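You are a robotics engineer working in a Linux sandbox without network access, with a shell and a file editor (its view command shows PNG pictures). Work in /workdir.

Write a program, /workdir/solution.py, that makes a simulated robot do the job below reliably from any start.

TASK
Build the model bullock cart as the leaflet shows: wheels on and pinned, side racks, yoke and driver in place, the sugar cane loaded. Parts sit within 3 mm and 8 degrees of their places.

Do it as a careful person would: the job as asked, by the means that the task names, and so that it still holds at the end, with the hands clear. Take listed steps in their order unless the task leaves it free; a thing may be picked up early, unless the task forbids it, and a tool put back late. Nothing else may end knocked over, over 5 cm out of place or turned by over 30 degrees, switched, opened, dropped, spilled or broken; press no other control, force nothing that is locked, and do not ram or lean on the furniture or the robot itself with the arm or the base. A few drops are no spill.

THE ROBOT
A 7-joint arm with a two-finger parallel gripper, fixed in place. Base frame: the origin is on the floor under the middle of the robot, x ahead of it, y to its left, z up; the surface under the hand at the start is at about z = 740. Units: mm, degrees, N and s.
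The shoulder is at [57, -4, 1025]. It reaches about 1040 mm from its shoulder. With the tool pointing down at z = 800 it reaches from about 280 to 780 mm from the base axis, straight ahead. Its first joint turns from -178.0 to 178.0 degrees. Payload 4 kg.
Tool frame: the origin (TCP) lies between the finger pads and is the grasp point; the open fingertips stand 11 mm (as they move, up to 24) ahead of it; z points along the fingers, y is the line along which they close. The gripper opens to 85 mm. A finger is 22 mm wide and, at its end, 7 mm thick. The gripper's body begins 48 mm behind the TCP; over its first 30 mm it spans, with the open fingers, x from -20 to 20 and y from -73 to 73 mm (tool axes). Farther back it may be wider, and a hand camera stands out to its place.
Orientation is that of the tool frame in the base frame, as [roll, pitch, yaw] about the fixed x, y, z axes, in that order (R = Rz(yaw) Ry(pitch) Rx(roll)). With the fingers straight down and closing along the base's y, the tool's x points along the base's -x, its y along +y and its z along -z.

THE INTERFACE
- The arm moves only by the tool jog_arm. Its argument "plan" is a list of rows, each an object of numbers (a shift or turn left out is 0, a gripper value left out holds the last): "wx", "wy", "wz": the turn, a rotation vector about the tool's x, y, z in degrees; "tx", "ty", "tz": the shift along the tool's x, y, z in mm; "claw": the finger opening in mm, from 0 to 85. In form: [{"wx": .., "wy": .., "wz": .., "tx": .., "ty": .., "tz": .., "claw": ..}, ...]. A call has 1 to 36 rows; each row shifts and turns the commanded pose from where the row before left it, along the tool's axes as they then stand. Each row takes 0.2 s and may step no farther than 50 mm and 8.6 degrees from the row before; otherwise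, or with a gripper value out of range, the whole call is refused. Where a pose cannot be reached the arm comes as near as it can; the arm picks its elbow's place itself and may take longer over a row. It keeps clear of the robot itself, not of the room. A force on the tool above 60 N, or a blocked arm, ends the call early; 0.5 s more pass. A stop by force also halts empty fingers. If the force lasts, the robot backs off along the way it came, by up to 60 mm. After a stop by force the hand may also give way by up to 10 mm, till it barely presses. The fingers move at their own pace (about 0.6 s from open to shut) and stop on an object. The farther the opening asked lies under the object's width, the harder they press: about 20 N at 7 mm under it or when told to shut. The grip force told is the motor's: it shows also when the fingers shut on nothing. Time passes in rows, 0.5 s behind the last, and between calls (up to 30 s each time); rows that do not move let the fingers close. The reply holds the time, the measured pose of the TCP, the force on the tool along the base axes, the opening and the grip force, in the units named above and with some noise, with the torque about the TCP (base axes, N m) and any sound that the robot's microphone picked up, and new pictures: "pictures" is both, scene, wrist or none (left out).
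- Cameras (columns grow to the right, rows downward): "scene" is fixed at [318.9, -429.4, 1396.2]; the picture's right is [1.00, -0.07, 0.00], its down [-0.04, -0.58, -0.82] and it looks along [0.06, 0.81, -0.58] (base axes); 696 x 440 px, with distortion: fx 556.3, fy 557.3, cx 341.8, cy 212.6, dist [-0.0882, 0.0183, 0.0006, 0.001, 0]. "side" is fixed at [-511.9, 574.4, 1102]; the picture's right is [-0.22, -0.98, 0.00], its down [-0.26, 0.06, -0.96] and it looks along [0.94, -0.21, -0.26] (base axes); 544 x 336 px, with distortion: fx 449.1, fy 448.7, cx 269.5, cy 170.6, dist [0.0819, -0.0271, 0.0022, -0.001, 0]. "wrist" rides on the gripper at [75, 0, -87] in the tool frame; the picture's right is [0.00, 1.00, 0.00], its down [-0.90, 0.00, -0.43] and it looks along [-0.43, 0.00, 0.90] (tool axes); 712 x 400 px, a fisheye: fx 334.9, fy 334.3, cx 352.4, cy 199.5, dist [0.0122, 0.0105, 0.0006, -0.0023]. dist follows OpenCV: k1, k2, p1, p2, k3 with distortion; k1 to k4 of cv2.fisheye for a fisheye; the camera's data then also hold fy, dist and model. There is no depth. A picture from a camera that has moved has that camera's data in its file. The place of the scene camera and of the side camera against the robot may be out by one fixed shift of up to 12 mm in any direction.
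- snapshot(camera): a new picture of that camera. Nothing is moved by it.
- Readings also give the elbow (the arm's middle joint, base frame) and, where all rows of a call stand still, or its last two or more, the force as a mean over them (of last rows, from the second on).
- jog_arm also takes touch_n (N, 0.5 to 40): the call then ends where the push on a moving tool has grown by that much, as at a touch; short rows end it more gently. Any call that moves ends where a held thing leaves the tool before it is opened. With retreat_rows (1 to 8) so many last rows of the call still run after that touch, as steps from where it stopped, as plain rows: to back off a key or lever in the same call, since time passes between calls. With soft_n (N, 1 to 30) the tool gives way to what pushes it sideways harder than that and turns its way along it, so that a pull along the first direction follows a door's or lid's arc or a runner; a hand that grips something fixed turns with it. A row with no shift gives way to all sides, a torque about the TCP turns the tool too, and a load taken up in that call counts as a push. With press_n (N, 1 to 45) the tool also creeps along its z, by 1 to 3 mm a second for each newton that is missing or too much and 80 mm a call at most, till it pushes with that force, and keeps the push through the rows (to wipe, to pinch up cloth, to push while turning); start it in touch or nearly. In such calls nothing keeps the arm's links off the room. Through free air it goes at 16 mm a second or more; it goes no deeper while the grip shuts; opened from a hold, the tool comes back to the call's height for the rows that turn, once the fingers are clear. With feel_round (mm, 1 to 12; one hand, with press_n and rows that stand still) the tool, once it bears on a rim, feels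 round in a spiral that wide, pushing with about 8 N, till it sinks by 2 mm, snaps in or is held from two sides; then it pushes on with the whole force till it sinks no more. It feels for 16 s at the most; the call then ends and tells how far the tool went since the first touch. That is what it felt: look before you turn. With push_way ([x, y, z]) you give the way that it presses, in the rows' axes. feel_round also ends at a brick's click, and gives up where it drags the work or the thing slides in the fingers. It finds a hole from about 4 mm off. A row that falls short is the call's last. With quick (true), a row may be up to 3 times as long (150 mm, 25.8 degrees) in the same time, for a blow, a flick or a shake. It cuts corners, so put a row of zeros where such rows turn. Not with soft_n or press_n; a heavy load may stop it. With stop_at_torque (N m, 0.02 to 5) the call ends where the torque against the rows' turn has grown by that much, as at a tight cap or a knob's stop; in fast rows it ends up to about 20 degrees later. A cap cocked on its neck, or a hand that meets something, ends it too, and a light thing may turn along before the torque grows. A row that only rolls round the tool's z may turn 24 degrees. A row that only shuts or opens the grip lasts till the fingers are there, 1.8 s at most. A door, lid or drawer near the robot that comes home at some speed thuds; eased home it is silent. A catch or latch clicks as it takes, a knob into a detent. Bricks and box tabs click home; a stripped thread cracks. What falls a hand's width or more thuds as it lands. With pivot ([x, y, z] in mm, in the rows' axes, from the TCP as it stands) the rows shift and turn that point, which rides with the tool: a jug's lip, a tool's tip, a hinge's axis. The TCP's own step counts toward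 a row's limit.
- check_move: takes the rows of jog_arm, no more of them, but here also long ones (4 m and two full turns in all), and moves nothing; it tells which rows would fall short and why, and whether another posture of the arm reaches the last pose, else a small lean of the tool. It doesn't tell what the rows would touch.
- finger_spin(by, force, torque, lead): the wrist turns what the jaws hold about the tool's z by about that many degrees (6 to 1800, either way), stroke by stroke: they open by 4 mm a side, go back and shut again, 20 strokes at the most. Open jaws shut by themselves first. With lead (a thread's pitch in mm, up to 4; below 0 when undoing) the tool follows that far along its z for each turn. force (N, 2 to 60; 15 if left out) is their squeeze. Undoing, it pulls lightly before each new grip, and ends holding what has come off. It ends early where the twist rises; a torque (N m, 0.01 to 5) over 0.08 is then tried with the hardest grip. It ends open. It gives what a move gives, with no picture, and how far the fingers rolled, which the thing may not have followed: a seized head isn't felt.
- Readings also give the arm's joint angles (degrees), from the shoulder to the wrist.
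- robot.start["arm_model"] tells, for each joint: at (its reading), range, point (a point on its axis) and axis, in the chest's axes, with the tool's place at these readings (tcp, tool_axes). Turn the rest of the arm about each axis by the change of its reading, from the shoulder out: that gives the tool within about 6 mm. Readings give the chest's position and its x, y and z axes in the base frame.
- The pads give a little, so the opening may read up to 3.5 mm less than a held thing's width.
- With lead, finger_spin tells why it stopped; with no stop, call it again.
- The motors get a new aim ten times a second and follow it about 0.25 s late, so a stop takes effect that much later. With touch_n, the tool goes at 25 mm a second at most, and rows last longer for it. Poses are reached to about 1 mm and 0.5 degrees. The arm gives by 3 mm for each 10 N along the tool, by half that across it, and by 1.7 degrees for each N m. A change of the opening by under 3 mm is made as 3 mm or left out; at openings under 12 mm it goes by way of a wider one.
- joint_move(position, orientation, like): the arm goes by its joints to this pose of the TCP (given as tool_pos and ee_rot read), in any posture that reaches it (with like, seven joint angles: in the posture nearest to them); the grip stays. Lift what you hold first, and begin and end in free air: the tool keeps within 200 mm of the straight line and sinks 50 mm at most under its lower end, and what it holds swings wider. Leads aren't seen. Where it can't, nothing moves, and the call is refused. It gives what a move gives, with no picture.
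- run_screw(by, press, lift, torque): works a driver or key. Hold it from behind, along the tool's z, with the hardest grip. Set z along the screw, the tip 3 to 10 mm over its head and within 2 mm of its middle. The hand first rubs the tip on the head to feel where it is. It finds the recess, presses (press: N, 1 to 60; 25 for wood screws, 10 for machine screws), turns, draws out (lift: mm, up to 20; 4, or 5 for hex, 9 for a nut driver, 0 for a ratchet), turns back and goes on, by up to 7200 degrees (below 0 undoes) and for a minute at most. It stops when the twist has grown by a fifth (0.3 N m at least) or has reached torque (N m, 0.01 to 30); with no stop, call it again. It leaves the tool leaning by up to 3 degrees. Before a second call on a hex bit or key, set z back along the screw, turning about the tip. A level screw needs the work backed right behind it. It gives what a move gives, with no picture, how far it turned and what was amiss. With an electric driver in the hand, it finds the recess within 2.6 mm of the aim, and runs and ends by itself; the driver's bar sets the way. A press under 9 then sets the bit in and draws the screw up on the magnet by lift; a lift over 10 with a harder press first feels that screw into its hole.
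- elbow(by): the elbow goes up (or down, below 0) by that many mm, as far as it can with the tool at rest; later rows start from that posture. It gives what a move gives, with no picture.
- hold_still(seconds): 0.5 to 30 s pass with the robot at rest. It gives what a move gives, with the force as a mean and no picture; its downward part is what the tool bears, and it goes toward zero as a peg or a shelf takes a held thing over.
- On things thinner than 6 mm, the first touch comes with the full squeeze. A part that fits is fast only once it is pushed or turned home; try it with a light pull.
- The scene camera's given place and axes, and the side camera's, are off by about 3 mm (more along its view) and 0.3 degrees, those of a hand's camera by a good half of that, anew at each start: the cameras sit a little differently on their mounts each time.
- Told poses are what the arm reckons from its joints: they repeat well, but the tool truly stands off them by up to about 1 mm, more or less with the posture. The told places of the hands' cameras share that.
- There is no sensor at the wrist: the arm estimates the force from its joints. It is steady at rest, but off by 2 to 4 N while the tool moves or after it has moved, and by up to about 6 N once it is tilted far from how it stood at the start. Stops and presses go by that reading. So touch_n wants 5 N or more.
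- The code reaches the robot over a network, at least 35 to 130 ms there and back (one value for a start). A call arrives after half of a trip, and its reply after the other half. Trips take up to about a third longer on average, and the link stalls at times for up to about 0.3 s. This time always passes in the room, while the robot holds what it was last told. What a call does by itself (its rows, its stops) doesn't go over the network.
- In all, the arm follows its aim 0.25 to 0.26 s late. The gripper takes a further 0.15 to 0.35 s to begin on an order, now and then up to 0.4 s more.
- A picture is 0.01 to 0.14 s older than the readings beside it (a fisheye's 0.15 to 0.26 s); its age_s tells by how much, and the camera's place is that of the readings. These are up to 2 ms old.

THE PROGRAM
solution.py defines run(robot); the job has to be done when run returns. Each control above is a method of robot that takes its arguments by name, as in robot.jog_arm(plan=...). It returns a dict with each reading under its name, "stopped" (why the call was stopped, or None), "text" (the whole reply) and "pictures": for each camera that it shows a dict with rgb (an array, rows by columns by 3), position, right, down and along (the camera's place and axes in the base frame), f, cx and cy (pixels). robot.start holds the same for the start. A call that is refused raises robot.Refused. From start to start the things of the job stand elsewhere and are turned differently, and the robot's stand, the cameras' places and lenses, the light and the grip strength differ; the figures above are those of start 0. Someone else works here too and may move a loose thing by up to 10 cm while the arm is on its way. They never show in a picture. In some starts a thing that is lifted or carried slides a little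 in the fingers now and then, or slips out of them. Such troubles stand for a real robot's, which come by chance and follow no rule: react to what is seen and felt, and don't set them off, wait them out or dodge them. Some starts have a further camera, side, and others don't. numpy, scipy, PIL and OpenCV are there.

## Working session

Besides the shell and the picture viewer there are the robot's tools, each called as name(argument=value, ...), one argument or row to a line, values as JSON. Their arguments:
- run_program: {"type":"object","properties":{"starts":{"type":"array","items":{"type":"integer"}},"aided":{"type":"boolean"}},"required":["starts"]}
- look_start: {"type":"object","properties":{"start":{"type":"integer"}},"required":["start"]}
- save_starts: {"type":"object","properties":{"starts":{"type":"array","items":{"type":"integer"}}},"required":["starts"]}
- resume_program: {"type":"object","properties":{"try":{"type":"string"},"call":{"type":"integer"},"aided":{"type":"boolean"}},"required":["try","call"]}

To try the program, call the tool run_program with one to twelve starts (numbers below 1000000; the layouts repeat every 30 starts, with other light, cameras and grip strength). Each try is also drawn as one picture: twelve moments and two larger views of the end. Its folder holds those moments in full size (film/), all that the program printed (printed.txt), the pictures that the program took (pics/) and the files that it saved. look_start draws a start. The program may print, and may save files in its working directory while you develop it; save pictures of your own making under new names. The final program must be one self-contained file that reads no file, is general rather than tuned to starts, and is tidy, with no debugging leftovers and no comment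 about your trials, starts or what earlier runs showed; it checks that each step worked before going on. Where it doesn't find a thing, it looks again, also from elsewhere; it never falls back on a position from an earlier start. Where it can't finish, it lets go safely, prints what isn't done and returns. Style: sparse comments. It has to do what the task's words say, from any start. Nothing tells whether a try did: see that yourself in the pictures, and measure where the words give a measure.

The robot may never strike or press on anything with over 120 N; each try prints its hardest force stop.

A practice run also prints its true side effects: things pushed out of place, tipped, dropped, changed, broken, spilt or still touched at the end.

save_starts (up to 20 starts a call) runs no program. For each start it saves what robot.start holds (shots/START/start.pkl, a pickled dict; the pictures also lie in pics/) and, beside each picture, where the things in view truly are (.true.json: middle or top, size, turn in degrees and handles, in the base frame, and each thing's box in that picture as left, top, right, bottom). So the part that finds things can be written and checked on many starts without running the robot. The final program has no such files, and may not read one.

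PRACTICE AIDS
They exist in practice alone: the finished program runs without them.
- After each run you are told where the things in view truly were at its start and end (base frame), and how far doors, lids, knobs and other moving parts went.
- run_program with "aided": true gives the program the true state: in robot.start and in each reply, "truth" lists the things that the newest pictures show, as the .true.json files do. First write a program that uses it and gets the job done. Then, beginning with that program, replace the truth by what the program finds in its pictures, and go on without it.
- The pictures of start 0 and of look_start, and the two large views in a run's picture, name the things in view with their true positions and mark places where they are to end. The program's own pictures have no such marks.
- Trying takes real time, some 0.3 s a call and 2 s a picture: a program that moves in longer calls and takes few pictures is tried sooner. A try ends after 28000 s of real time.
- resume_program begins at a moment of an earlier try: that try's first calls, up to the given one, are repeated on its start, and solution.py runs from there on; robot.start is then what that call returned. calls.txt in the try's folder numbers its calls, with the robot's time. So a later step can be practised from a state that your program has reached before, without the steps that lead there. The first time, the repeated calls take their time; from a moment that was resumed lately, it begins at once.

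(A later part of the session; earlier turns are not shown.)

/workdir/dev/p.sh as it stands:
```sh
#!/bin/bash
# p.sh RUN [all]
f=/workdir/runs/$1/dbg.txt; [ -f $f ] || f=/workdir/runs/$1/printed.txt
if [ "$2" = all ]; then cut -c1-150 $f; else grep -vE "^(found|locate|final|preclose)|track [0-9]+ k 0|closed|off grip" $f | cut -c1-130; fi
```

run_program(
  starts=[212,220,226,229,232,233,234,235,236,238,239],
  aided=true,
)

```text
start 212: the program ran to its end; ended at 925 s after 478 calls; force stops 0; side effects: none; picture: runs/018_start212/film.png
truly, at the start (base frame, mm): model cart with bullocks middle [396.0, 424.0, 786.0], turned -45.0 degrees; cart wheel middle [77.0, 488.0, 782.0], turned 42.0 degrees; brass linch pin middle [106.0, 594.0, 760.0], turned -45.0 degrees; cart wheel middle [337.0, 541.0, 782.0], turned -37.0 degrees; brass linch pin middle [249.0, 453.0, 754.0], turned 62.0 degrees; side rack middle [606.0, 308.0, 773.0], turned -56.0 degrees; side rack middle [640.0, 258.0, 773.0], turned -56.0 degrees; yoke middle [523.0, 190.0, 774.0], turned -56.0 degrees; driver doll middle [454.0, 321.0, 770.0], turned 31.0 degrees; sugar cane bundle middle [684.0, 185.0, 780.0], turned -56.0 degrees; load board middle [605.0, 204.0, 754.0], turned -56.0 degrees
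truly, at the end (base frame, mm): model cart with bullocks middle [396.0, 424.0, 786.0], turned -45.0 degrees; cart wheel middle [497.0, 450.0, 795.0], turned -45.0 degrees; brass linch pin middle [408.0, 540.0, 802.0], turned 63.0 degrees; cart wheel middle [421.0, 526.0, 795.0], turned -45.0 degrees; brass linch pin middle [512.0, 435.0, 802.0], turned -136.0 degrees; side rack middle [480.0, 468.0, 831.0], turned -45.0 degrees; side rack middle [440.0, 507.0, 831.0], turned -45.0 degrees; yoke middle [319.0, 348.0, 820.0], turned 135.0 degrees; driver doll middle [407.0, 436.0, 838.0], turned -44.0 degrees; sugar cane bundle middle [467.0, 494.0, 833.0], turned -45.0 degrees
Trying again: the yoke slipped out of the fingers
Trying again: the yoke slipped out of the fingers
Trying again: the cane doesn't sit right
Trying again: the cane doesn't sit right
The cart is built.

start 220: the program ran to its end; ended at 845 s after 440 calls; force stops 0; side effects: none; picture: runs/018_start220/film.png
truly, at the start (base frame, mm): model cart with bullocks middle [325.0, 424.0, 786.0], turned -45.0 degrees; cart wheel middle [120.0, 684.0, 788.0], turned -41.0 degrees; brass linch pin middle [37.0, 589.0, 760.0], turned -41.0 degrees; cart wheel middle [162.0, 346.0, 755.0], turned 45.0 degrees; brass linch pin middle [353.0, 294.0, 754.0], turned 59.0 degrees; side rack middle [486.0, 319.0, 773.0], turned -34.0 degrees; side rack middle [536.0, 286.0, 773.0], turned -34.0 degrees; yoke middle [453.0, 179.0, 774.0], turned -34.0 degrees; driver doll middle [335.0, 170.0, 770.0], turned -86.0 degrees; sugar cane bundle middle [604.0, 235.0, 780.0], turned -34.0 degrees; load board middle [524.0, 222.0, 754.0], turned -34.0 degrees; bullock cart leaflet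 middle [543.0, 592.0, 873.0], turned -44.0 degrees
truly, at the end (base frame, mm): model cart with bullocks middle [326.0, 425.0, 786.0], turned -45.0 degrees; cart wheel middle [352.0, 526.0, 795.0], turned -45.0 degrees; brass linch pin middle [442.0, 436.0, 802.0], turned -145.0 degrees; cart wheel middle [427.0, 450.0, 795.0], turned 135.0 degrees; brass linch pin middle [338.0, 541.0, 802.0], turned -100.0 degrees; side rack middle [410.0, 469.0, 831.0], turned -45.0 degrees; side rack middle [369.0, 508.0, 831.0], turned -45.0 degrees; yoke middle [249.0, 349.0, 820.0], turned -45.0 degrees; driver doll middle [337.0, 437.0, 838.0], turned -46.0 degrees; sugar cane bundle middle [395.0, 492.0, 833.0], turned -45.0 degrees; load board middle [524.0, 222.0, 754.0], turned -34.0 degrees; bullock cart leaflet middle [543.0, 592.0, 873.0], turned -44.0 degrees
Trying again: there is no free way for the hand
Trying again: the wheel slipped out of the fingers
The cart is built.

start 226: the program ran to its end; ended at 725 s after 377 calls; force stops 0; side effects: none; picture: runs/018_start226/film.png
truly, at the start (base frame, mm): model cart with bullocks middle [438.0, 417.0, 786.0], turned -43.0 degrees; cart wheel middle [288.0, 503.0, 782.0], turned -1.0 degrees; brass linch pin middle [130.0, 618.0, 760.0], turned -42.0 degrees; cart wheel middle [330.0, 883.0, 782.0], turned 180.0 degrees; brass linch pin middle [409.0, 568.0, 754.0], turned 13.0 degrees; side rack middle [607.0, 337.0, 773.0], turned -45.0 degrees; side rack middle [649.0, 295.0, 773.0], turned -45.0 degrees; yoke middle [547.0, 206.0, 774.0], turned -45.0 degrees; driver doll middle [730.0, 120.0, 770.0], turned 124.0 degrees; sugar cane bundle middle [706.0, 232.0, 780.0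], turned -45.0 degrees; load board middle [625.0, 235.0, 754.0], turned -45.0 degrees
truly, at the end (base frame, mm): model cart with bullocks middle [438.0, 418.0, 786.0], turned -43.0 degrees; cart wheel middle [459.0, 520.0, 795.0], turned -43.0 degrees; brass linch pin middle [553.0, 434.0, 802.0], turned 17.0 degrees; cart wheel middle [539.0, 448.0, 795.0], turned 137.0 degrees; brass linch pin middle [445.0, 534.0, 802.0], turned 21.0 degrees; side rack middle [520.0, 465.0, 831.0], turned -43.0 degrees; side rack middle [478.0, 503.0, 831.0], turned -43.0 degrees; yoke middle [365.0, 339.0, 820.0], turned 138.0 degrees; driver doll middle [448.0, 429.0, 838.0], turned -40.0 degrees; sugar cane bundle middle [505.0, 490.0, 833.0], turned -42.0 degrees; load board middle [625.0, 235.0, 754.0], turned -45.0 degrees
Trying again: no grip suits the pin
The cart is built.

start 229: the program ran to its end; ended at 654 s after 353 calls; force stops 0; side effects: none; picture: runs/018_start229/film.png
truly, at the start (base frame, mm): model cart with bullocks middle [358.0, 446.0, 786.0], turned -46.0 degrees; cart wheel middle [136.0, 443.0, 782.0], turned 83.0 degrees; brass linch pin middle [73.0, 623.0, 760.0], turned -46.0 degrees; cart wheel middle [369.0, 653.0, 782.0], turned 134.0 degrees; brass linch pin middle [227.0, 500.0, 754.0], turned 17.0 degrees; side rack middle [562.0, 354.0, 773.0], turned -45.0 degrees; side rack middle [605.0, 312.0, 773.0], turned -45.0 degrees; yoke middle [502.0, 223.0, 774.0], turned -45.0 degrees; driver doll middle [426.0, 340.0, 770.0], turned -153.0 degrees; sugar cane bundle middle [661.0, 248.0, 780.0], turned -45.0 degrees; load board middle [580.0, 252.0, 754.0], turned -45.0 degrees
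truly, at the end (base frame, mm): model cart with bullocks middle [357.0, 445.0, 786.0], turned -46.0 degrees; cart wheel middle [384.0, 546.0, 795.0], turned 134.0 degrees; brass linch pin middle [473.0, 455.0, 802.0], turned 88.0 degrees; cart wheel middle [459.0, 469.0, 795.0], turned 134.0 degrees; brass linch pin middle [370.0, 562.0, 802.0], turned -2.0 degrees; side rack middle [440.0, 488.0, 831.0], turned -46.0 degrees; side rack middle [401.0, 528.0, 831.0], turned -46.0 degrees; yoke middle [280.0, 371.0, 820.0], turned 134.0 degrees; driver doll middle [368.0, 457.0, 838.0], turned -46.0 degrees; sugar cane bundle middle [427.0, 514.0, 833.0], turned -46.0 degrees; load board middle [580.0, 252.0, 754.0], turned -45.0 degrees
The cart is built.

start 232: the program ran to its end; ended at 688 s after 369 calls; force stops 0; side effects: none; picture: runs/018_start232/film.png
truly, at the start (base frame, mm): model cart with bullocks middle [408.0, 361.0, 786.0], turned -44.0 degrees; cart wheel middle [230.0, 647.0, 788.0], turned -45.0 degrees; brass linch pin middle [141.0, 559.0, 760.0], turned -45.0 degrees; cart wheel middle [343.0, 498.0, 782.0], turned 130.0 degrees; brass linch pin middle [177.0, 388.0, 754.0], turned -128.0 degrees; side rack middle [598.0, 261.0, 773.0], turned -35.0 degrees; side rack middle [647.0, 226.0, 773.0], turned -35.0 degrees; yoke middle [561.0, 121.0, 774.0], turned -35.0 degrees; driver doll middle [404.0, 175.0, 770.0], turned -130.0 degrees; sugar cane bundle middle [714.0, 173.0, 780.0], turned -35.0 degrees; load board middle [633.0, 163.0, 754.0], turned -35.0 degrees
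truly, at the end (base frame, mm): model cart with bullocks middle [408.0, 362.0, 786.0], turned -44.0 degrees; cart wheel middle [509.0, 389.0, 795.0], turned -44.0 degrees; brass linch pin middle [523.0, 374.0, 802.0], turned 120.0 degrees; cart wheel middle [432.0, 463.0, 795.0], turned 136.0 degrees; brass linch pin middle [417.0, 477.0, 802.0], turned 122.0 degrees; side rack middle [451.0, 445.0, 831.0], turned -44.0 degrees; side rack middle [490.0, 406.0, 831.0], turned -44.0 degrees; yoke middle [333.0, 284.0, 820.0], turned 136.0 degrees; driver doll middle [419.0, 373.0, 838.0], turned -43.0 degrees; sugar cane bundle middle [476.0, 431.0, 833.0], turned 136.0 degrees
truly, parts that move: brown carton front bottom flap turns from 90 (shut) to 0 (open) degrees: 0 at the start, 0 to 0 on the way, 0 at the end; brown carton left bottom flap turns from 90 (shut) to 0 (open) degrees: 0 at the start, 0 to 0 on the way, 0 at the end
The cart is built.

start 233: the program ran to its end; ended at 653 s after 348 calls; force stops 0; side effects: none; picture: runs/018_start233/film.png
truly, at the start (base frame, mm): model cart with bullocks middle [384.0, 392.0, 786.0], turned -49.0 degrees; cart wheel middle [-4.0, 579.0, 782.0], turned 68.0 degrees; brass linch pin middle [106.0, 594.0, 760.0], turned -45.0 degrees; cart wheel middle [310.0, 513.0, 782.0], turned -52.0 degrees; brass linch pin middle [396.0, 627.0, 754.0], turned 136.0 degrees; side rack middle [573.0, 318.0, 773.0], turned -45.0 degrees; side rack middle [615.0, 276.0, 773.0], turned -45.0 degrees; yoke middle [513.0, 187.0, 774.0], turned -45.0 degrees; driver doll middle [670.0, 96.0, 770.0], turned 63.0 degrees; sugar cane bundle middle [672.0, 212.0, 780.0], turned -45.0 degrees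; load board middle [590.0, 216.0, 754.0], turned -45.0 degrees
truly, at the end (base frame, mm): model cart with bullocks middle [385.0, 392.0, 786.0], turned -49.0 degrees; cart wheel middle [488.0, 410.0, 795.0], turned -49.0 degrees; brass linch pin middle [404.0, 507.0, 802.0], turned 4.0 degrees; cart wheel middle [417.0, 491.0, 795.0], turned -49.0 degrees; brass linch pin middle [501.0, 395.0, 802.0], turned 135.0 degrees; side rack middle [433.0, 472.0, 831.0], turned -49.0 degrees; side rack middle [471.0, 430.0, 831.0], turned -49.0 degrees; yoke middle [302.0, 321.0, 820.0], turned 131.0 degrees; driver doll middle [396.0, 402.0, 838.0], turned -50.0 degrees; sugar cane bundle middle [458.0, 457.0, 833.0], turned -48.0 degrees; load board middle [590.0, 216.0, 754.0], turned -45.0 degrees
The cart is built.

start 234: the program ran to its end; ended at 977 s after 486 calls; force stops 0; side effects: none; picture: runs/018_start234/film.png
truly, at the start (base frame, mm): model cart with bullocks middle [421.0, 320.0, 786.0], turned -46.0 degrees; cart wheel middle [42.0, 667.0, 782.0], turned -162.0 degrees; brass linch pin middle [141.0, 488.0, 760.0], turned -45.0 degrees; cart wheel middle [328.0, 410.0, 782.0], turned -47.0 degrees; brass linch pin middle [390.0, 456.0, 754.0], turned -44.0 degrees; side rack middle [614.0, 192.0, 773.0], turned -47.0 degrees; side rack middle [655.0, 148.0, 773.0], turned -47.0 degrees; yoke middle [550.0, 63.0, 774.0], turned -47.0 degrees; driver doll middle [619.0, 315.0, 770.0], turned 59.0 degrees; sugar cane bundle middle [710.0, 82.0, 780.0], turned -47.0 degrees; wheel board middle [223.0, 513.0, 750.0], turned -45.0 degrees
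truly, at the end (base frame, mm): model cart with bullocks middle [419.0, 322.0, 786.0], turned -45.0 degrees; cart wheel middle [521.0, 348.0, 795.0], turned 135.0 degrees; brass linch pin middle [431.0, 438.0, 802.0], turned 107.0 degrees; cart wheel middle [445.0, 423.0, 795.0], turned -45.0 degrees; brass linch pin middle [535.0, 334.0, 802.0], turned -150.0 degrees; side rack middle [463.0, 406.0, 831.0], turned -45.0 degrees; side rack middle [503.0, 366.0, 831.0], turned -45.0 degrees; yoke middle [343.0, 246.0, 820.0], turned 135.0 degrees; driver doll middle [431.0, 333.0, 838.0], turned -45.0 degrees; sugar cane bundle middle [488.0, 391.0, 833.0], turned -46.0 degrees; wheel board middle [223.0, 513.0, 750.0], turned -45.0 degrees
Trying again: the pin slipped out of the fingers
Trying again: the wheel slipped out of the fingers
Trying again: no grip suits the pin
Trying again: the cane slipped out of the fingers
The cart is built.

start 235: the program ran to its end; ended at 876 s after 457 calls; force stops 0; side effects: none; picture: runs/018_start235/film.png
truly, at the start (base frame, mm): model cart with bullocks middle [504.0, 365.0, 786.0], turned -48.0 degrees; cart wheel middle [301.0, 647.0, 788.0], turned -45.0 degrees; brass linch pin middle [212.0, 559.0, 760.0], turned -45.0 degrees; cart wheel middle [372.0, 577.0, 788.0], turned -45.0 degrees; brass linch pin middle [461.0, 643.0, 754.0], turned -62.0 degrees; side rack middle [687.0, 292.0, 773.0], turned -45.0 degrees; side rack middle [730.0, 250.0, 773.0], turned -45.0 degrees; yoke middle [628.0, 161.0, 774.0], turned -45.0 degrees; driver doll middle [771.0, 32.0, 770.0], turned -4.0 degrees; sugar cane bundle middle [787.0, 187.0, 780.0], turned -45.0 degrees; load board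 middle [706.0, 190.0, 754.0], turned -45.0 degrees
truly, at the end (base frame, mm): model cart with bullocks middle [504.0, 366.0, 786.0], turned -48.0 degrees; cart wheel middle [534.0, 467.0, 795.0], turned -48.0 degrees; brass linch pin middle [619.0, 370.0, 802.0], turned 161.0 degrees; cart wheel middle [607.0, 385.0, 795.0], turned -48.0 degrees; brass linch pin middle [521.0, 480.0, 802.0], turned -152.0 degrees; side rack middle [552.0, 446.0, 831.0], turned -49.0 degrees; side rack middle [589.0, 404.0, 831.0], turned -49.0 degrees; yoke middle [423.0, 294.0, 820.0], turned 132.0 degrees; driver doll middle [515.0, 376.0, 838.0], turned -49.0 degrees; sugar cane bundle middle [575.0, 430.0, 833.0], turned -49.0 degrees
Trying again: the pin slipped out of the fingers
Trying again: no grip suits the pin
The cart is built.

start 236: the program ran to its end; ended at 748 s after 387 calls; force stops 0; side effects: none; picture: runs/018_start236/film.png
truly, at the start (base frame, mm): model cart with bullocks middle [427.0, 508.0, 786.0], turned -25.0 degrees; cart wheel middle [100.0, 626.0, 782.0], turned 27.0 degrees; brass linch pin middle [141.0, 700.0, 760.0], turned -45.0 degrees; cart wheel middle [301.0, 718.0, 788.0], turned -45.0 degrees; brass linch pin middle [260.0, 582.0, 754.0], turned 136.0 degrees; side rack middle [614.0, 408.0, 773.0], turned -46.0 degrees; side rack middle [656.0, 364.0, 773.0], turned -46.0 degrees; yoke middle [552.0, 278.0, 774.0], turned -46.0 degrees; driver doll middle [716.0, 455.0, 770.0], turned -150.0 degrees; sugar cane bundle middle [711.0, 300.0, 780.0], turned -46.0 degrees; load board middle [630.0, 305.0, 754.0], turned -46.0 degrees
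truly, at the end (base frame, mm): model cart with bullocks middle [427.0, 508.0, 786.0], turned -25.0 degrees; cart wheel middle [514.0, 567.0, 795.0], turned -25.0 degrees; brass linch pin middle [397.0, 621.0, 802.0], turned -148.0 degrees; cart wheel middle [416.0, 612.0, 795.0], turned -24.0 degrees; brass linch pin middle [532.0, 560.0, 802.0], turned 172.0 degrees; side rack middle [490.0, 579.0, 831.0], turned -25.0 degrees; side rack middle [439.0, 601.0, 831.0], turned -25.0 degrees; yoke middle [382.0, 410.0, 820.0], turned 155.0 degrees; driver doll middle [433.0, 523.0, 838.0], turned -24.0 degrees; sugar cane bundle middle [467.0, 597.0, 833.0], turned -25.0 degrees
Trying again: the way for the pin isn't free
The cart is built.

start 238: the program ran to its end; ended at 922 s after 490 calls; force stops 0; side effects: none; picture: runs/018_start238/film.png
truly, at the start (base frame, mm): model cart with bullocks middle [498.0, 355.0, 786.0], turned -51.0 degrees; cart wheel middle [471.0, 530.0, 752.0], turned 36.0 degrees; brass linch pin middle [217.0, 569.0, 760.0], turned -44.0 degrees; cart wheel middle [376.0, 591.0, 788.0], turned -44.0 degrees; brass linch pin middle [321.0, 402.0, 754.0], turned -120.0 degrees; side rack middle [698.0, 255.0, 773.0], turned -55.0 degrees; side rack middle [733.0, 206.0, 773.0], turned -55.0 degrees; yoke middle [617.0, 137.0, 774.0], turned -55.0 degrees; driver doll middle [771.0, 41.0, 770.0], turned -145.0 degrees; sugar cane bundle middle [778.0, 134.0, 780.0], turned -55.0 degrees; wheel board middle [298.0, 596.0, 750.0], turned -44.0 degrees
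truly, at the end (base frame, mm): model cart with bullocks middle [498.0, 355.0, 786.0], turned -51.0 degrees; cart wheel middle [533.0, 455.0, 795.0], turned 129.0 degrees; brass linch pin middle [522.0, 469.0, 802.0], turned 143.0 degrees; cart wheel middle [602.0, 369.0, 795.0], turned -51.0 degrees; brass linch pin middle [615.0, 354.0, 802.0], turned 77.0 degrees; side rack middle [551.0, 434.0, 831.0], turned -51.0 degrees; side rack middle [586.0, 390.0, 831.0], turned -51.0 degrees; yoke middle [414.0, 288.0, 820.0], turned -51.0 degrees; driver doll middle [510.0, 365.0, 838.0], turned -52.0 degrees; sugar cane bundle middle [575.0, 417.0, 833.0], turned -51.0 degrees
Trying again: the cane doesn't sit right
Trying again: the cane doesn't sit right
Trying again: the pin doesn't sit right
The cart is built.

start 239: the program ran to its end; ended at 664 s after 339 calls; force stops 0; side effects: none; picture: runs/018_start239/film.png
truly, at the start (base frame, mm): model cart with bullocks middle [414.0, 339.0, 786.0], turned -45.0 degrees; cart wheel middle [89.0, 690.0, 782.0], turned -55.0 degrees; brass linch pin middle [102.0, 468.0, 760.0], turned -40.0 degrees; cart wheel middle [260.0, 501.0, 788.0], turned -40.0 degrees; brass linch pin middle [241.0, 250.0, 754.0], turned 75.0 degrees; side rack middle [573.0, 247.0, 773.0], turned -45.0 degrees; side rack middle [615.0, 205.0, 773.0], turned -45.0 degrees; yoke middle [513.0, 117.0, 774.0], turned -45.0 degrees; driver doll middle [743.0, 105.0, 770.0], turned -142.0 degrees; sugar cane bundle middle [672.0, 141.0, 780.0], turned -45.0 degrees; load board middle [590.0, 145.0, 754.0], turned -45.0 degrees
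truly, at the end (base frame, mm): model cart with bullocks middle [414.0, 339.0, 786.0], turned -46.0 degrees; cart wheel middle [515.0, 364.0, 795.0], turned -46.0 degrees; brass linch pin middle [426.0, 455.0, 802.0], turned -149.0 degrees; cart wheel middle [440.0, 441.0, 795.0], turned -46.0 degrees; brass linch pin middle [530.0, 350.0, 802.0], turned -16.0 degrees; side rack middle [458.0, 423.0, 831.0], turned -45.0 degrees; side rack middle [497.0, 383.0, 831.0], turned -46.0 degrees; yoke middle [336.0, 264.0, 820.0], turned -45.0 degrees; driver doll middle [426.0, 351.0, 838.0], turned -46.0 degrees; sugar cane bundle middle [483.0, 407.0, 833.0], turned -46.0 degrees; load board middle [590.0, 145.0, 754.0], turned -45.0 degrees; wheel board middle [181.0, 500.0, 750.0], turned -40.0 degrees
The cart is built.
```

```bash
cd /workdir; export OMP_NUM_THREADS=1 OPENBLAS_NUM_THREADS=1; cat dev/check.py; python dev/check.py 018; cat /tmp/simdrop.txt | cut -c1-230
```

```text
import sys,re,pickle,glob,numpy as np
T={'cart wheel':[(-54.3,0,56),(54.3,0,56)],'brass linch pin':[(-74.3,0,62),(74.3,0,62)],'side rack':[(-28,0,91),(28,0,91)],'yoke':[(0,-198.4,80.2)],'driver doll':[(0,-74.1,97.5)],'sugar cane bundle':[(0,7.5,93)]}
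def check(name,things):
    c=[t for t in things if t['name'].startswith('model')][0]; a=np.radians(c['yaw']); R=np.array([[np.cos(a),-np.sin(a),0],[np.sin(a),np.cos(a),0],[0,0,1]])
    P={k:[(np.array(t['centre'])-c['centre'])@R+(1,-89.7,46) for t in things if t['name']==k] for k in T}
    F=[(p,min(T[k],key=lambda q:np.linalg.norm(p-q))) for k in ('side rack','yoke','driver doll','brass linch pin') for p in P[k]]
    F=[(p,np.array(q)) for p,q in F if np.linalg.norm(p-q)<5]+[(np.array([1,-89.7,46]),np.array([0.3,-89.7,46]))]
    A=np.vstack([[[1,0,-p[1]],[0,1,p[0]]] for p,q in F]+[[[0,0,120]]]); x=np.linalg.lstsq(A,np.r_[np.concatenate([(q-p)[:2] for p,q in F]),0],rcond=None)[0]
    P={k:[p+(x[0]-x[2]*p[1],x[1]+x[2]*p[0],0) for p in v] for k,v in P.items()}
    out=[];worst=0;wa=0
    for k in T:
        for p,t in zip(P[k],[t for t in things if t['name']==k]):
            e=min((p-q for q in T[k]),key=np.linalg.norm); worst=max(worst,np.linalg.norm(e))
            d=(t['yaw']-c['yaw']); d=(d+180)%360-180 if k=='driver doll' else (d+90)%180-90
            if k=='brass linch pin': d=t.get('tilt',0)
            wa=max(wa,abs(d)); out.append('%s %.1f/%d'%(k.split()[-1][:3] if 'cane' not in k else 'cane',np.linalg.norm(e),d)+(' %s'%e.round(1) if 'cane' in k else ''))
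    print(name,'OK ' if worst<3 and wa<8.1 and len(out)==9 else 'BAD',len(out),'%.1f mm %d deg |'%(worst,wa),' '.join(out))
for a in sys.argv[1:]:
    if a.endswith('.txt'):
        for l in open(a):
            if l.strip():
                n,l=l.split(':',1); check(n,[dict(name=m[0].strip(),centre=eval(m[1]),yaw=float(m[2])) for m in re.findall(r'([a-z ]+) middle (\[.*?\]), turned (\S+)',l)])
    else:
        for d in sorted(glob.glob(f'/workdir/runs/{a}*')):
            L=pickle.load(open(d+'/log.pkl','rb')); th=[]
            for e in L[::-1][:8]:
                for t in e['truth']:
                    if not any(u['name']==t['name'] and np.linalg.norm(np.subtract(u['centre'],t['centre']))<20 for u in th) and sum(u['name']==t['name'] for u in th)<len(T.get(t['name'],[0])): th.append(t)
            check(d.split('/')[-1],th)
018_start212 OK  9 2.1 mm 6 deg | whe 1.7/0 whe 1.2/0 pin 0.6/4 pin 0.2/6 rac 0.5/0 rac 0.5/0 yok 0.2/0 dol 0.8/1 cane 2.1/0 [0.5 2.1 0. ]
018_start220 OK  9 1.9 mm 7 deg | whe 1.7/0 whe 1.4/0 pin 0.1/7 pin 0.8/7 rac 0.6/0 rac 1.1/0 yok 0.3/0 dol 0.8/-1 cane 1.9/0 [ 1.4 -1.4  0. ]
018_start226 OK  9 1.4 mm 6 deg | whe 1.3/0 whe 1.4/0 pin 0.7/6 pin 0.7/6 rac 0.5/0 rac 0.4/0 yok 1.0/1 dol 1.0/3 cane 1.0/1 [0.3 1.  0. ]
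018_start229 OK  9 1.7 mm 7 deg | whe 1.7/0 whe 1.1/0 pin 0.0/6 pin 0.6/7 rac 0.8/0 rac 0.9/0 yok 1.4/0 dol 0.6/0 cane 0.6/0 [-0.1  0.6  0. ]
018_start232 OK  9 1.4 mm 7 deg | whe 1.4/0 whe 1.3/0 pin 0.8/7 pin 0.6/7 rac 0.7/0 rac 0.6/0 yok 0.9/0 dol 0.6/1 cane 0.4/0 [0.4 0.1 0. ]
018_start233 OK  9 1.4 mm 6 deg | whe 1.0/0 whe 1.4/0 pin 0.5/6 pin 0.2/4 rac 0.8/0 rac 0.5/0 yok 0.4/0 dol 0.7/-1 cane 1.1/1 [-0.8  0.9  0. ]
018_start234 OK  9 1.7 mm 6 deg | whe 1.2/0 whe 1.7/0 pin 0.7/6 pin 0.8/4 rac 0.3/0 rac 0.2/0 yok 0.5/0 dol 0.8/0 cane 0.4/-1 [-0.1 -0.4  0. ]
018_start235 OK  9 1.6 mm 7 deg | whe 1.6/0 whe 1.1/0 pin 0.9/5 pin 0.8/7 rac 0.3/-1 rac 0.4/-1 yok 1.0/0 dol 0.5/-1 cane 1.1/-1 [-0.5 -1.   0. ]
018_start236 OK  9 1.6 mm 7 deg | whe 1.2/0 whe 1.6/1 pin 0.2/5 pin 0.8/7 rac 0.5/0 rac 0.9/0 yok 0.4/0 dol 0.7/1 cane 0.5/0 [-0.5 -0.2  0. ]
018_start238 OK  9 1.9 mm 7 deg | whe 1.9/0 whe 1.1/0 pin 0.7/5 pin 0.2/7 rac 0.5/0 rac 0.2/0 yok 0.7/0 dol 0.8/-1 cane 1.0/0 [0.1 1.  0. ]
018_start239 OK  9 1.4 mm 6 deg | whe 1.4/0 whe 1.1/0 pin 0.7/5 pin 0.4/6 rac 0.5/1 rac 0.6/0 yok 0.3/1 dol 1.1/0 cane 1.0/0 [ 0.4 -0.8  0. ]
0:2 ok 39s pics 95 unreach 0  | DROP wheel [-136.0, -28.0, 11.0]; ASIDE wheel[-1,0,0]; wheel:g4/32°/+16
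3:2 ok 42s pics 104 unreach 0  | DROP wheel [-113.0, -78.0, 18.0]; ASIDE wheel[-1,0,0]; wheel:g6/45°/+16; ASIDE cane[0,0,1]
6:2 ok 59s pics 94 unreach 8  | DROP wheel [122.0, -32.0, 18.0]; ASIDE wheel[-1,0,0]; wheel:g6/45°/+16; driver:g7/44°/+16
9:2 ok 172s pics 93 unreach 0  | DROP wheel [-176.0, -109.0, 32.0]; ASIDE wheel[-1,0,0]; wheel:g6/45°/+16
12:2 ok 39s pics 104 unreach 0  | DROP wheel [-158.0, 8.0, 27.0]; ASIDE wheel[-1,0,0]; wheel:g8/42°/+16; ASIDE wheel[-1,0,0]; wheel:g6/45°/+16; pin:g4/31°/+16
15:2 ok 49s pics 104 unreach 6  | DROP wheel [103.0, -62.0, 27.0]; ASIDE wheel[-1,0,0]; wheel:g4/32°/+16; ASIDE wheel[-1,0,0]; wheel:g5/31°/+16
18:2 ok 33s pics 94 unreach 0  | DROP wheel [136.0, -14.0, 26.0]; ASIDE wheel[-1,0,0]; wheel:g5/32°/+16; pin:g4/31°/+16; driver:g10/31°/+16
21:2 ok 74s pics 117 unreach 6  | ASIDE wheel[-1,0,0]; wheel:g5/31°/+16; DROP wheel [-145.0, -9.0, 12.0]; ASIDE wheel[-1,0,0]; wheel:g5/32°/+16; ASIDE wheel[-1,0,0]; wheel:g4/32°/+16; ASIDE cane[0,0,1]
24:2 ok 141s pics 104 unreach 0  | DROP wheel [118.0, -44.0, 18.0]; ASIDE pin[0,0,1]; ASIDE wheel[-1,0,0]; wheel:g6/45°/+16
27:2 ok 50s pics 93 unreach 5  | DROP wheel [-192.0, -28.0, 32.0]; ASIDE wheel[-1,0,0]; wheel:g5/32°/+16
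0:2 ok 123s pics 95 unreach 4  | DROP pin [-114.0, 9.0, 5.0]; ASIDE pin[-1,0,0]; pin:g13/0°/+16; put pin d5 c36; pin:g9/31°/+16; put pin d7 c92
3:2 ok 82s pics 104 unreach 0  | DROP pin [-73.0, 57.0, 18.0]; ASIDE pin[0,0,1]; pin:g9/35°/+16; ASIDE cane[0,0,1]
6:2 FAIL 205s pics 51 unreach 0  | DROP pin [83.0, 31.0, 18.0]; !the pin can't be set aside @fill>set_aside; TIMEOUT <module>>build>print
9:2 ok 74s pics 93 unreach 0  | DROP pin [-41.0, -319.0, 6.0]; ASIDE pin[-1,0,0]; pin:g10/15°/+16; put pin d5 c38; pin:g9/32°/+16; put pin d7 c96
12:2 FAIL 152s pics 61 unreach 0  | ASIDE wheel[-1,0,0]; wheel:g8/42°/+16; DROP pin [-113.0, 36.0, 6.0]; pin:g4/31°/+16; !the pin can't be set aside @fill>set_aside; TIMEOUT <module>>build>print
15:2 ok 84s pics 104 unreach 0  | ASIDE wheel[-1,0,0]; wheel:g5/31°/+16; DROP pin [-114.0, 10.0, 7.0]; ASIDE pin[-1,0,0]; pin:g13/0°/+16; put pin d5 c36; pin:g9/32°/+16; put pin d7 c96
18:2 ok 66s pics 94 unreach 0  | pin:g4/31°/+16; DROP pin [-86.0, -43.0, 18.0]; ASIDE pin[-1,0,0]; pin:g20/45°/+5; put pin d5 c52; pin:g4/57°/+16; driver:g10/31°/+16
21:2 ok 80s pics 123 unreach 10  | ASIDE wheel[-1,0,0]; wheel:g5/31°/+16; ASIDE wheel[-1,0,0]; wheel:g4/32°/+16; DROP pin [-198.0, -331.0, 6.0]; ASIDE pin[-1,0,0]; pin:g12/0°/+16; put pin d5 c36; pin:g9/32°/+16; put pin d7 c105; A
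24:2 ok 97s pics 98 unreach 0  | ASIDE pin[0,0,1]; DROP pin [-261.0, -157.0, 25.0]; ASIDE pin[-1,0,0]; pin:g12/0°/+16; put pin d5 c36; pin:g7/44°/+16; put pin d7 c75
27:2 ok 71s pics 93 unreach 0  | DROP pin [150.0, -243.0, 5.0]; ASIDE pin[-1,0,0]; pin:g12/0°/+16; put pin d5 c36; pin:g4/57°/+16
0:2 ok 42s pics 85 unreach 0  | DROP driver [79.0, -62.0, 23.0]; driver:g13/42°/+9; put driver d0 c75
3:2 ok 36s pics 92 unreach 0  | DROP driver [91.0, -42.0, 23.0]; driver:g13/42°/+9; put driver d0 c63; ASIDE cane[0,0,1]
6:2 ok 73s pics 94 unreach 8  | driver:g7/44°/+16; DROP driver [135.0, -76.0, 12.0]; ASIDE driver[-1,0,0]; driver:g19/0°/+16; driver:g6/45°/+16
9:2 ok 62s pics 93 unreach 0  | DROP driver [457.0, -117.0, 11.0]; ASIDE driver[-1,0,0]; driver:g19/0°/+16; driver:g10/31°/+16
12:2 ok 36s pics 94 unreach 0  | ASIDE wheel[-1,0,0]; wheel:g8/42°/+16; pin:g4/31°/+16; DROP driver [-69.0, -70.0, 23.0]; driver:g6/45°/+9
```

```bash
cd /workdir; dev/p.sh 018_start212 all | grep -vE "^(found|final|locate (cart|board))|closed" | awk '/PICK yoke/{p=1} p' | cut -c1-125
```

```text
PICK yoke call 227 t 820 grip 1 open 34 slope 0 roll 102 cost 5
preclose yoke 68,69,70 [522.3 190.9 775.2] 0.68 0.90 0.73 0.95 err [-0.7  0.9  1.2] tilt 1/0
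  off grip [-0.2 -0.1  0.5  0.5  0.9  0.2]
  seeming 71 0.91 [-0.3 -0.1  0.2 -0.  -0.1  0.2]
  track 72 k 0 2.20/2.20 [ 0.   0.1  0.  -0.1  0.   0.1] err [-0.7  1.   0.9] tilt 1/1
Trying again: the yoke slipped out of the fingers
locate yoke 76,77 [528.7 197.3 775. ] 0.42 0.93 0.83 0.93 err [-0.3  1.3  1. ] tilt 91/90
locate yoke 78,79 [528.4 197.4 774. ] 0.43 0.89 0.79 0.92 err [-0.6  1.4  0. ] tilt 91/90
ASIDE yoke [0.  0.6 0.8] [  0.  -15.   30.8]
locate yoke 80,81 [529.5 195.9 774.2] 0.46 0.86 0.68 0.95 err [ 0.5 -0.1  0.2] tilt 91/90
PICK yoke call 257 t 959 grip 22 open 29 slope 21 roll -84 cost 12
preclose yoke 80,81,82 [529.4 196.1 774.5] 0.68 0.88 0.74 0.88 err [0.4 0.1 0.5] tilt 91/90
  off grip [-1.   0.   0.4  0.5 -0.1  0.1]
  seeming 83 0.84 [ 0.6 -0.1 -0.2  0.5  0.1  0.1]
  track 84 k 0 2.09/2.09 [ 0.   0.1 -0.   0.   0.   0.1] err [ 0.2  0.7 -0.3] tilt 89/90
  track 85 k 0 1.73/1.73 [ 0.  -0.1  0.   0.  -0.  -0.1] err [-0.1 -0.1  0.3] tilt 110/112
Trying again: the yoke slipped out of the fingers
locate yoke 89,90 [210.9 654.5 766.9] 0.47 0.71 0.49 0.89 err [-0.1  1.5  0.9] tilt 1/0
PICK yoke call 285 t 1058 grip 0 open 34 slope 1 roll -0 cost 11
preclose yoke 89,90,91 [211.  653.9 766.5] 0.68 0.76 0.59 0.89 err [0.  0.9 0.5] tilt 0/0
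  off grip [-0.7  0.3  0.4 -1.1  0.2  0.1]
  seeming 92 0.90 [ 0.  -0.1 -0.3 -0.8  0.2  0.1]
  track 93 k 0 2.23/2.23 [-0.   0.   0.  -0.1 -0.  -0. ] err [0.3 0.3 0. ] tilt 1/0
  track 94 k 0 2.03/2.03 [-0.1  0.1 -0.  -0.1 -0.2  0. ] err [-1.   0.3 -0.4] tilt 0/1
  track 95 k 0 2.00/2.00 [ 0.   0.1 -0.  -0.1 -0.1  0. ] err [-0.7  0.9 -0.6] tilt 0/1
PUT yoke call 299 drop 0 open 30 slope 0 roll 71 cost 22
  peck [0. 0.] left 0.3 [-0.1  0.3] False
locate yoke 96,97 [318.3 348.8 820.7] 0.45 0.87 0.32 0.97 err [-0.7  0.8  0.7] tilt 0/0
  seated? yoke [-0.3  0.   0.6] 0.5
locate driver 98,99 [453.4 322.5 770.5] 0.30 0.81 0.69 0.92 err [-0.6  1.5  0.5] tilt 0/0
PICK driver call 316 t 1170 grip 0 open 39 slope 0 roll 56 cost 5
preclose driver 98,99,100 [453.6 322.3 770.5] 0.46 0.82 0.69 0.90 err [-0.4  1.3  0.5] tilt 0/0
  off grip [-0.1 -0.6 -0.3  0.2 -0.1 -0. ]
  seeming 101 0.85 [-0.8 -0.   0.9  0.3  0.5 -0.1]
  track 102 k 0 1.96/1.96 [ 0.   0.   0.1 -0.1  0.   0. ] err [-0.6  1.3  1. ] tilt 0/0
  track 103 k 0 1.74/1.74 [ 0.  -0.   0.1 -0.  -0.   0. ] err [ 0.5 -0.8  0.4] tilt 0/0
  track 104 k 0 1.87/1.87 [ 0.   0.   0.1 -0.  -0.   0. ] err [-0.8  0.8  1.4] tilt 0/0
PUT driver call 334 drop 0 open 35 slope 0 roll 76 cost 9
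  peck [0. 0.] left 2.5 [-0.3  0.5] False
locate driver 105,106 [407.1 436.1 837.9] 0.31 0.79 0.58 0.92 err [-0.9  1.1 -0.1] tilt 0/0
  seated? driver [0.6 0.5 0.2] 0.2
  gaze -68.97218958142287 0.03
  gaze -113.97218958142287 0.11
locate driver 111,112 [407.5 435.7 836.6] 0.31 0.86 0.42 0.91 err [-0.5  0.7 -1.4] tilt 1/0
  seated? driver [ 0.8 -0.1 -0.2] 0.4
  gaze -2.044502146463401 0.13
  gaze -2.044502146463401 0.13
locate cane 117,118 [683.4 184.9 778. ] 0.23 0.77 0.75 0.79 err [-0.6 -0.1 -2. ] tilt 1/0
PICK cane call 387 t 1397 grip 3 open 49 slope 8 roll 19 cost 6
preclose cane 117,118,119 [683.7 185.3 779.2] 0.27 0.75 0.73 0.70 err [-0.3  0.3 -0.8] tilt 1/0
  off grip [ 0.8  0.5 -1.2 -0.1  0.9 -0.4]
  seeming 120 0.67 [-0.6  0.4 -0.  -0.8  0.4 -0.5]
  track 121 k 0 1.72/1.72 [ 0. -0. -0. -0. -0.  0.] err [-0.4  0.6  0.1] tilt 1/0
  track 122 k 0 1.69/1.69 [ 0. -0.  0.  0.  0. -0.] err [-0.8  0.1 -0.8] tilt 0/1
  track 123 k 0 1.55/1.55 [ 0.  -0.1 -0.  -0.  -0.   0. ] err [-0.8  0.  -1. ] tilt 0/1
PUT cane call 403 drop 0 open 46 slope 7 roll -2 cost 34
  peck [0. 0.] left 0.7 [0.8 1.5] True
locate cane 124,125 [466.8 496.3 833.3] 0.23 0.76 0.73 0.74 err [-0.2  0.3  0.3] tilt 0/0
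  seated? cane [-0.4  2.3  0.5] 0.4
  seated? cane [-0.4  3.7  0.6] 0.7
locate cane 128,129 [467.2 495.2 833.2] 0.26 0.78 0.73 0.78 err [ 0.2 -0.8  0.2] tilt 0/0
  seated? cane [-0.6  2.9  0.7] 0.5
Trying again: the cane doesn't sit right
locate cane 133,134 [465.2 496.4 834.6] 0.24 0.79 0.75 0.76 err [-1.8  0.4  1.6] tilt 1/0
  seated? cane [-0.7  2.5  1. ] 0.9
Trying again: the cane doesn't sit right
locate cane 138,139 [466.6 495.9 832.2] 0.23 0.74 0.73 0.71 err [-0.4 -0.1 -0.8] tilt 0/0
PICK cane call 444 t 1569 grip 3 open 49 slope 8 roll -6 cost 9
preclose cane 138,139,140 [466.6 495.9 832.6] 0.27 0.72 0.71 0.66 err [-0.4 -0.1 -0.4] tilt 1/0
  off grip [ 0.4  0.2 -0.8 -0.2  0.4 -0.2]
  seeming 141 0.59 [-0.7  0.3  0.3 -0.4  0.5 -0.5]
  track 142 k 1 1.65/1.62 [ 0.   0.1 -0.3 -0.  -0.3 -0. ] err [0.5 0.7 0.3] tilt 1/0
  track 143 k 0 1.67/1.67 [-0.  0.  0. -0.  0.  0.] err [ 0.2  0.4 -0.5] tilt 0/1
  track 144 k 0 1.54/1.54 [-0.  -0.1 -0.1 -0.  -0.1  0. ] err [-0.5  0.4 -0.8] tilt 0/1
PUT cane call 460 drop 0 open 46 slope 8 roll -1 cost 30
  peck [0. 0.] left 1.2 [1.  0.4] False
locate cane 145,146 [466.4 494.6 832.9] 0.24 0.77 0.74 0.79 err [-0.6  0.6 -0.1] tilt 0/0
  seated? cane [ 0.6  0.9 -0. ] 0.2
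  seated? cane [0.2 2.5 0.5] 1.3
  seated? rack [0.6 1.  0.9] 0.3
  seated? rack [0.1 0.3 0.8] 0.4
  seated? wheel [-0.3  1.  -0.8] 0.8
  seated? wheel [-0.6  0.6 -0.8] 0.2
  seated? driver [-0.2 -0.1  0.4] 0.4
  seated? pin [-0.3  1.  -0.3] 0.2
  seated? pin [ 0.6 -0.5 -0.7] 0.6
  seated? yoke [-0.3 -1.8  0.2] 1.9
The cart is built.
```

```bash
cd /workdir; dev/p.sh 018_start238 all | grep -vE "^(found|locate (cart|board))|closed" | awk '/PICK cane/{p=1} p' | cut -c1-125
```

```text
PICK cane call 381 t 1319 grip 1 open 49 slope 16 roll 28 cost 17
preclose cane 105,106,107 [777.8 134.4 780.2] 0.28 0.75 0.73 0.77 err [-0.2  0.4  0.2] tilt 1/0
  off grip [ 0.5  0.1 -0.7 -0.6  0.4 -0.2]
  seeming 108 0.65 [-0.5 -0.  -0.1 -0.4 -0.3 -0.2]
  track 109 k 0 1.78/1.78 [-0.   0.1  0.   0.   0.  -0.1] err [-0.2  0.7  0.5] tilt 1/0
  track 110 k 0 1.62/1.62 [-0.   0.1 -0.   0.  -0.  -0. ] err [0.4 0.4 0.1] tilt 0/1
  track 111 k 1 1.62/1.53 [ 0.3  0.3 -0.9  0.  -0.8 -0.2] err [-0.   0.2  0.4] tilt 0/0
  SLID
PUT cane call 401 drop 0 open 46 slope 16 roll 8 cost 27
  peck [0. 0.] left 2.1 [0.6 1.3] False
locate cane 112,113 [575.8 419.5 833.6] 0.24 0.79 0.77 0.75 err [0.8 0.5 0.6] tilt 0/0
  seated? cane [-1.7  2.   0.9] 0.7
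Trying again: the cane doesn't sit right
locate cane 117,118 [574.9 419.4 832.8] 0.23 0.79 0.77 0.76 err [-0.1  0.4 -0.2] tilt 2/0
  seated? cane [-1.4  2.4  0.1] 1.6
Trying again: the cane doesn't sit right
locate cane 122,123 [575.2 419.4 832.8] 0.23 0.73 0.73 0.72 err [ 0.2  0.4 -0.2] tilt 0/0
PICK cane call 434 t 1468 grip 3 open 49 slope 8 roll -1 cost 9
preclose cane 122,123,124 [575.2 419.3 832.8] 0.29 0.72 0.71 0.66 err [ 0.2  0.3 -0.2] tilt 0/0
  off grip [-0.7 -0.   0.6 -0.2  0.5 -0.3]
  seeming 125 0.69 [-0.8  0.2 -0.1  0.1 -0.1 -0.3]
  track 126 k 1 1.60/1.50 [-0.1 -0.1  0.7 -0.   0.6  0.1] err [-0.3  0.6  0.3] tilt 0/0
  track 127 k 0 1.66/1.66 [ 0.   0.   0.1 -0.   0.1  0. ] err [-0.4  0.7 -0.4] tilt 0/0
  track 128 k 1 1.65/1.58 [-0.1  0.2  1.  -0.   1.  -0.1] err [ 0.3  0.8 -0.3] tilt 0/0
  SLID
PUT cane call 447 drop 0 open 46 slope 8 roll 4 cost 21
  peck [0. 0.] left 0.8 [1.  0.5] False
locate cane 129,130 [575.8 417.8 833.3] 0.24 0.76 0.74 0.71 err [0.8 0.8 0.3] tilt 0/0
  seated? cane [-0.2  1.   0.9] 0.3
final cane 131,132 [576.2 417.6 831.5] 0.24 0.76 0.72 0.74 err [ 1.2  0.6 -1.5] tilt 0/0
  seated? cane [-0.2  2.   0.6] 0.4
final rack 131,132 [551.9 434.6 829.5] 0.42 0.70 0.51 0.92 err [ 0.9  0.6 -1.5] tilt 0/0
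  seated? rack [-0.6  1.1  0.6] 0.1
final rack 131,132 [587.1 390.6 829.5] 0.42 0.74 0.54 0.90 err [ 1.1  0.6 -1.5] tilt 0/0
  seated? rack [-0.3  1.1  0.6] 0.4
final wheel 131,132 [534.  456.5 793.1] 0.22 0.73 0.45 0.80 err [ 1.   1.5 -1.9] tilt 89/143
  seated? wheel [-2.6  0.7 -0.8] 0.7
locate wheel 133,134 [533.8 455.8 794.5] 0.24 0.66 0.54 0.95 err [ 0.8  0.8 -0.5] tilt 90/143
  seated? wheel [-1.8 -0.4 -1.1] 0.1
final wheel 131,132 [603.6 369.1 793. ] 0.21 0.78 0.57 0.83 err [ 1.6  0.1 -2. ] tilt 90/5
  seated? wheel [ 0.9  0.3 -2.5] 0.3
final yoke 131,132 [413.5 287.5 818.8] 0.49 0.92 0.30 0.96 err [-0.5 -0.5 -1.2] tilt 0/0
  seated? yoke [ 0.7 -0.8 -0.5] 0.2
final driver 131,132 [510.1 365.2 835.6] 0.29 0.72 0.59 0.89 err [ 0.1  0.2 -2.4] tilt 0/0
  seated? driver [-0.  -1.2 -1.3] 0.4
final pin 131,132 [522.7 470.3 798.5] 0.15 0.94 0.81 0.69 err [ 0.7  1.3 -3.5] tilt 0/5
  seated? pin [-0.1 -0.  -3.2] 0.4
locate pin 135,136 [522.5 469.3 801.9] 0.33 0.80 0.61 0.85 err [ 0.5  0.3 -0.1] tilt 0/5
  seated? pin [ 0.6 -0.8 -0. ] 0.3
final pin 131,132 [616.6 354.3 798.9] 0.15 0.89 0.66 0.77 err [ 1.6  0.3 -3.1] tilt 0/7
  seated? pin [ 0.6  1.2 -3. ] 0.3
locate pin 137,138 [616.1 354.1 799. ] 0.34 0.69 0.51 0.80 err [ 1.1  0.1 -3. ] tilt 1/7
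  seated? pin [ 0.3  0.3 -2.6] 1.2
Trying again: the pin doesn't sit right
locate pin 142,143 [615.6 354.5 799.6] 0.32 0.60 0.42 0.73 err [ 0.6  0.5 -2.4] tilt 1/7
  seated? pin [-0.2  0.7 -1.7] 1.0
final cane 144,145 [576.3 417.8 831.8] 0.24 0.76 0.72 0.73 err [ 1.3  0.8 -1.2] tilt 0/0
  seated? cane [-0.3  1.8  0.8] 0.4
final rack 144,145 [552.1 434.8 829.7] 0.42 0.73 0.54 0.94 err [ 1.1  0.8 -1.3] tilt 0/0
  seated? rack [-0.8  1.   0.7] 0.3
final rack 144,145 [587.2 390.7 829.7] 0.42 0.75 0.55 0.91 err [ 1.2  0.7 -1.3] tilt 0/0
  seated? rack [-0.3  0.9  0.7] 0.2
final wheel 144,145 [534.2 456.3 793.3] 0.21 0.74 0.48 0.84 err [ 1.2  1.3 -1.7] tilt 90/143
  seated? wheel [-2.3  0.3 -0.7] 0.5
final wheel 144,145 [603.9 369.4 793.4] 0.21 0.77 0.56 0.83 err [ 1.9  0.4 -1.6] tilt 90/5
  seated? wheel [ 0.5  0.6 -0.6] 0.3
final yoke 144,145 [413.5 287.5 818.5] 0.49 0.91 0.29 0.96 err [-0.5 -0.5 -1.5] tilt 1/0
  seated? yoke [ 0.1 -0.8  0.4] 0.7
final driver 144,145 [510.4 365.4 835.7] 0.29 0.73 0.62 0.88 err [ 0.4  0.4 -2.3] tilt 0/0
  seated? driver [-0.4 -0.8  0.2] 0.4
final pin 144,145 [522.9 470.6 798.1] 0.15 0.93 0.82 0.85 err [ 0.9  1.6 -3.9] tilt 1/5
  seated? pin [-0.5  0.4 -1.9] 0.6
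final pin 144,145 [617.3 354.1 798.1] 0.18 0.83 0.57 0.85 err [ 2.3  0.1 -3.9] tilt 0/7
  seated? pin [ 0.8  1.6 -1.8] 0.3
The cart is built.
```

```bash
cd /workdir; sed "s/if 'cane' in k else ''/if 'cane' in k or 'wheel' in k else ''/" dev/check.py > /tmp/check2.py; python /tmp/check2.py 018 016 | grep -oP "whe \S+ \[[^]]*\]" | cut -d' ' -f3- | tr '\n' ' '; echo; dev/p.sh 018_start220 all | grep -vE "^(found|final|locate (cart|board))|closed" | sed -n 10,48p | cut -c1-125
```

```text
[-1.4 -0.1 -1. ] [-0.3 -0.5 -1. ] [ 1.3 -0.4 -1. ] [-0.6 -0.8 -1. ] [ 0.5 -0.8 -1. ] [-0.5  0.8 -1. ] [ 1.3 -0.5 -1. ] [ 0.2 -0.3 -1. ] [-1.   0.4 -1. ] [ 0.8 -0.1 -1. ] [ 0.1  0.2 -1. ] [ 1.  -0.3 -1. ] [-0.6  0.1 -1. ] [ 1.2 -0.6 -1. ] [-1.1  0.5 -1. ] [ 0.1  0.4 -1. ] [ 0.5 -0.4 -1. ] [ 1.2 -0.3 -1. ] [-1.5 -0.4 -1. ] [ 0.1 -0.5 -1. ] [-0.8 -0.6 -1. ] [ 0.4 -0.3 -1. ] [-0.3  0.3 -1. ] [-1.3  0.1 -1. ] [-1.  -0.4 -1. ] [ 0.9  0.  -1. ] [ 0.7  0.3 -1. ] [ 0.5 -0.6 -1. ] [ 0.6  0.4 -1. ] [ 0.8  0.8 -1. ] [ 0.7 -0.8 -1. ] [ 0.4  0.2 -1. ] [ 0.9 -0.6 -1. ] [ 0.   0.1 -1. ] [ 0.8 -0.3 -1. ] [-0.8 -0.8 -1. ] [-0.   0.2 -1. ] [ 0.6 -0.1 -1. ] [-0.5 -0.3 -1. ] [-0.2  0.  -1. ] [ 1.6 -0.6 -1. ] [-0.2 -0.  -1. ] [-222.   483.3  -14. ] [ 0.7 -0.1 -1. ] [ 1.4  0.1 -1. ] [-0.5 -0.4 -1. ] 
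  touch-down -0.5 True
  push 7.0 gained 7.2 [0.1 0.2 0.2]
  push 21.0 gained 21.0 [ 0.1 -0.3 -0.3]
  push 16.7 gained 17.0 [ 0.1 -0.2  0. ]
locate wheel 16,17 [351.  526.9 795.6] 0.23 0.70 0.57 0.91 err [-0.   0.9  0.6] tilt 90/5
  seated? wheel [ 0.6 -0.1 -0.5] 0.1
locate wheel 18,19 [161.4 346.2 754.3] 0.51 0.92 0.76 0.87 err [-0.6  0.2 -0.7] tilt 12/102
locate wheel 20,21 [161.5 346.2 753.8] 0.51 0.92 0.80 0.87 err [-0.5  0.2 -1.2] tilt 12/102
ASIDE wheel [-1.  0.  0.] [  0. -15.  62.]
locate wheel 22,23 [162.1 346.  753.7] 0.42 0.94 0.71 0.92 err [ 0.1 -0.  -1.3] tilt 12/102
PICK wheel call 65 t 365 grip 6 open 39 slope 52 roll -1 cost 25
preclose wheel 22,23,24 [160.4 346.6 754.6] 0.57 0.90 0.66 0.77 err [-2.6  0.6 -0.4] tilt 12/102
  off grip [ 1.7  0.3  0.6  0.1  0.7 -0.1]
  seeming 25 0.86 [-0.9  0.3  1.6 -0.1 -0.4  0.1]
  track 26 k 0 2.13/2.13 [-0.1  0.   0.1 -0.  -0.3  0. ] err [-2.4 -0.1 -0.3] tilt 11/101
Trying again: there is no free way for the hand
Trying again: the wheel slipped out of the fingers
locate wheel 30,31 [148.9 346.9 753. ] 0.52 0.86 0.74 0.86 err [-1.1 -0.1 -1. ] tilt 9/100
locate wheel 32,33 [148.3 347.3 754.4] 0.52 0.90 0.78 0.86 err [-1.7  0.3  0.4] tilt 10/100
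ASIDE wheel [-1.  0.  0.] [  0. -15.  62.]
locate wheel 34,35 [148.8 348.1 754. ] 0.42 0.94 0.86 0.92 err [-1.2  1.1 -0. ] tilt 10/100
PICK wheel call 104 t 506 grip 6 open 32 slope 41 roll 2 cost 20
preclose wheel 34,35,36 [148.7 348.8 754.4] 0.56 0.92 0.83 0.84 err [-1.3  2.8  0.4] tilt 10/100
  off grip [ 3.3 -1.2 -1.3  0.3  1.2 -0.3]
  seeming 37 0.88 [-3.5  0.1  4.4 -0.1 -0.6 -0.2]
  track 38 k 0 2.21/2.21 [-0.   0.   0.2 -0.1 -0.4  0.1] err [-2.1  5.6  0.9] tilt 10/100
  track 39 k 6 1.75/1.74 [-0.3  0.1  0.7 -0.1 -0.7  0.1] err [-0.5  4.5  5.2] tilt 46/110
  track 40 k 0 1.83/1.83 [-0.1  0.1  0.3 -0.1 -0.7  0.1] err [0.7 1.9 6. ] tilt 90/104
PUT wheel call 120 drop 0 open 36 slope 46 roll 95 cost 22
locate wheel 41,42 [107.9 610.2 802.3] 0.29 0.75 0.69 0.97 err [-0.1  1.2  0.3] tilt 90/101
PICK wheel call 129 t 588 grip 0 open 28 slope 0 roll -6 cost 4
preclose wheel 41,42,43 [107.9 610.3 802.2] 0.40 0.74 0.69 0.97 err [-0.1  1.3  0.2] tilt 90/101
  off grip [ 0.3 -0.3  0.1  0.  -0.  -0.4]
  seeming 44 0.95 [-0.9 -0.2  0.4  0.2 -0.1 -0.4]
  track 45 k 0 2.06/2.06 [ 0.1 -0.   0.   0.   0.   0.1] err [0.3 1.1 0.2] tilt 90/101
  track 46 k 0 1.96/1.96 [-0.1 -0.  -0.   0.1 -0.1  0.1] err [0.2 1.1 0.4] tilt 90/101
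  track 47 k 0 2.02/2.02 [-0.1 -0.1  0.   0.1 -0.1  0.1] err [0.9 0.5 0.6] tilt 90/101
PUT wheel call 148 drop 0 open 24 slope 0 roll 2 cost 12
  touch-down 0.5 True
```

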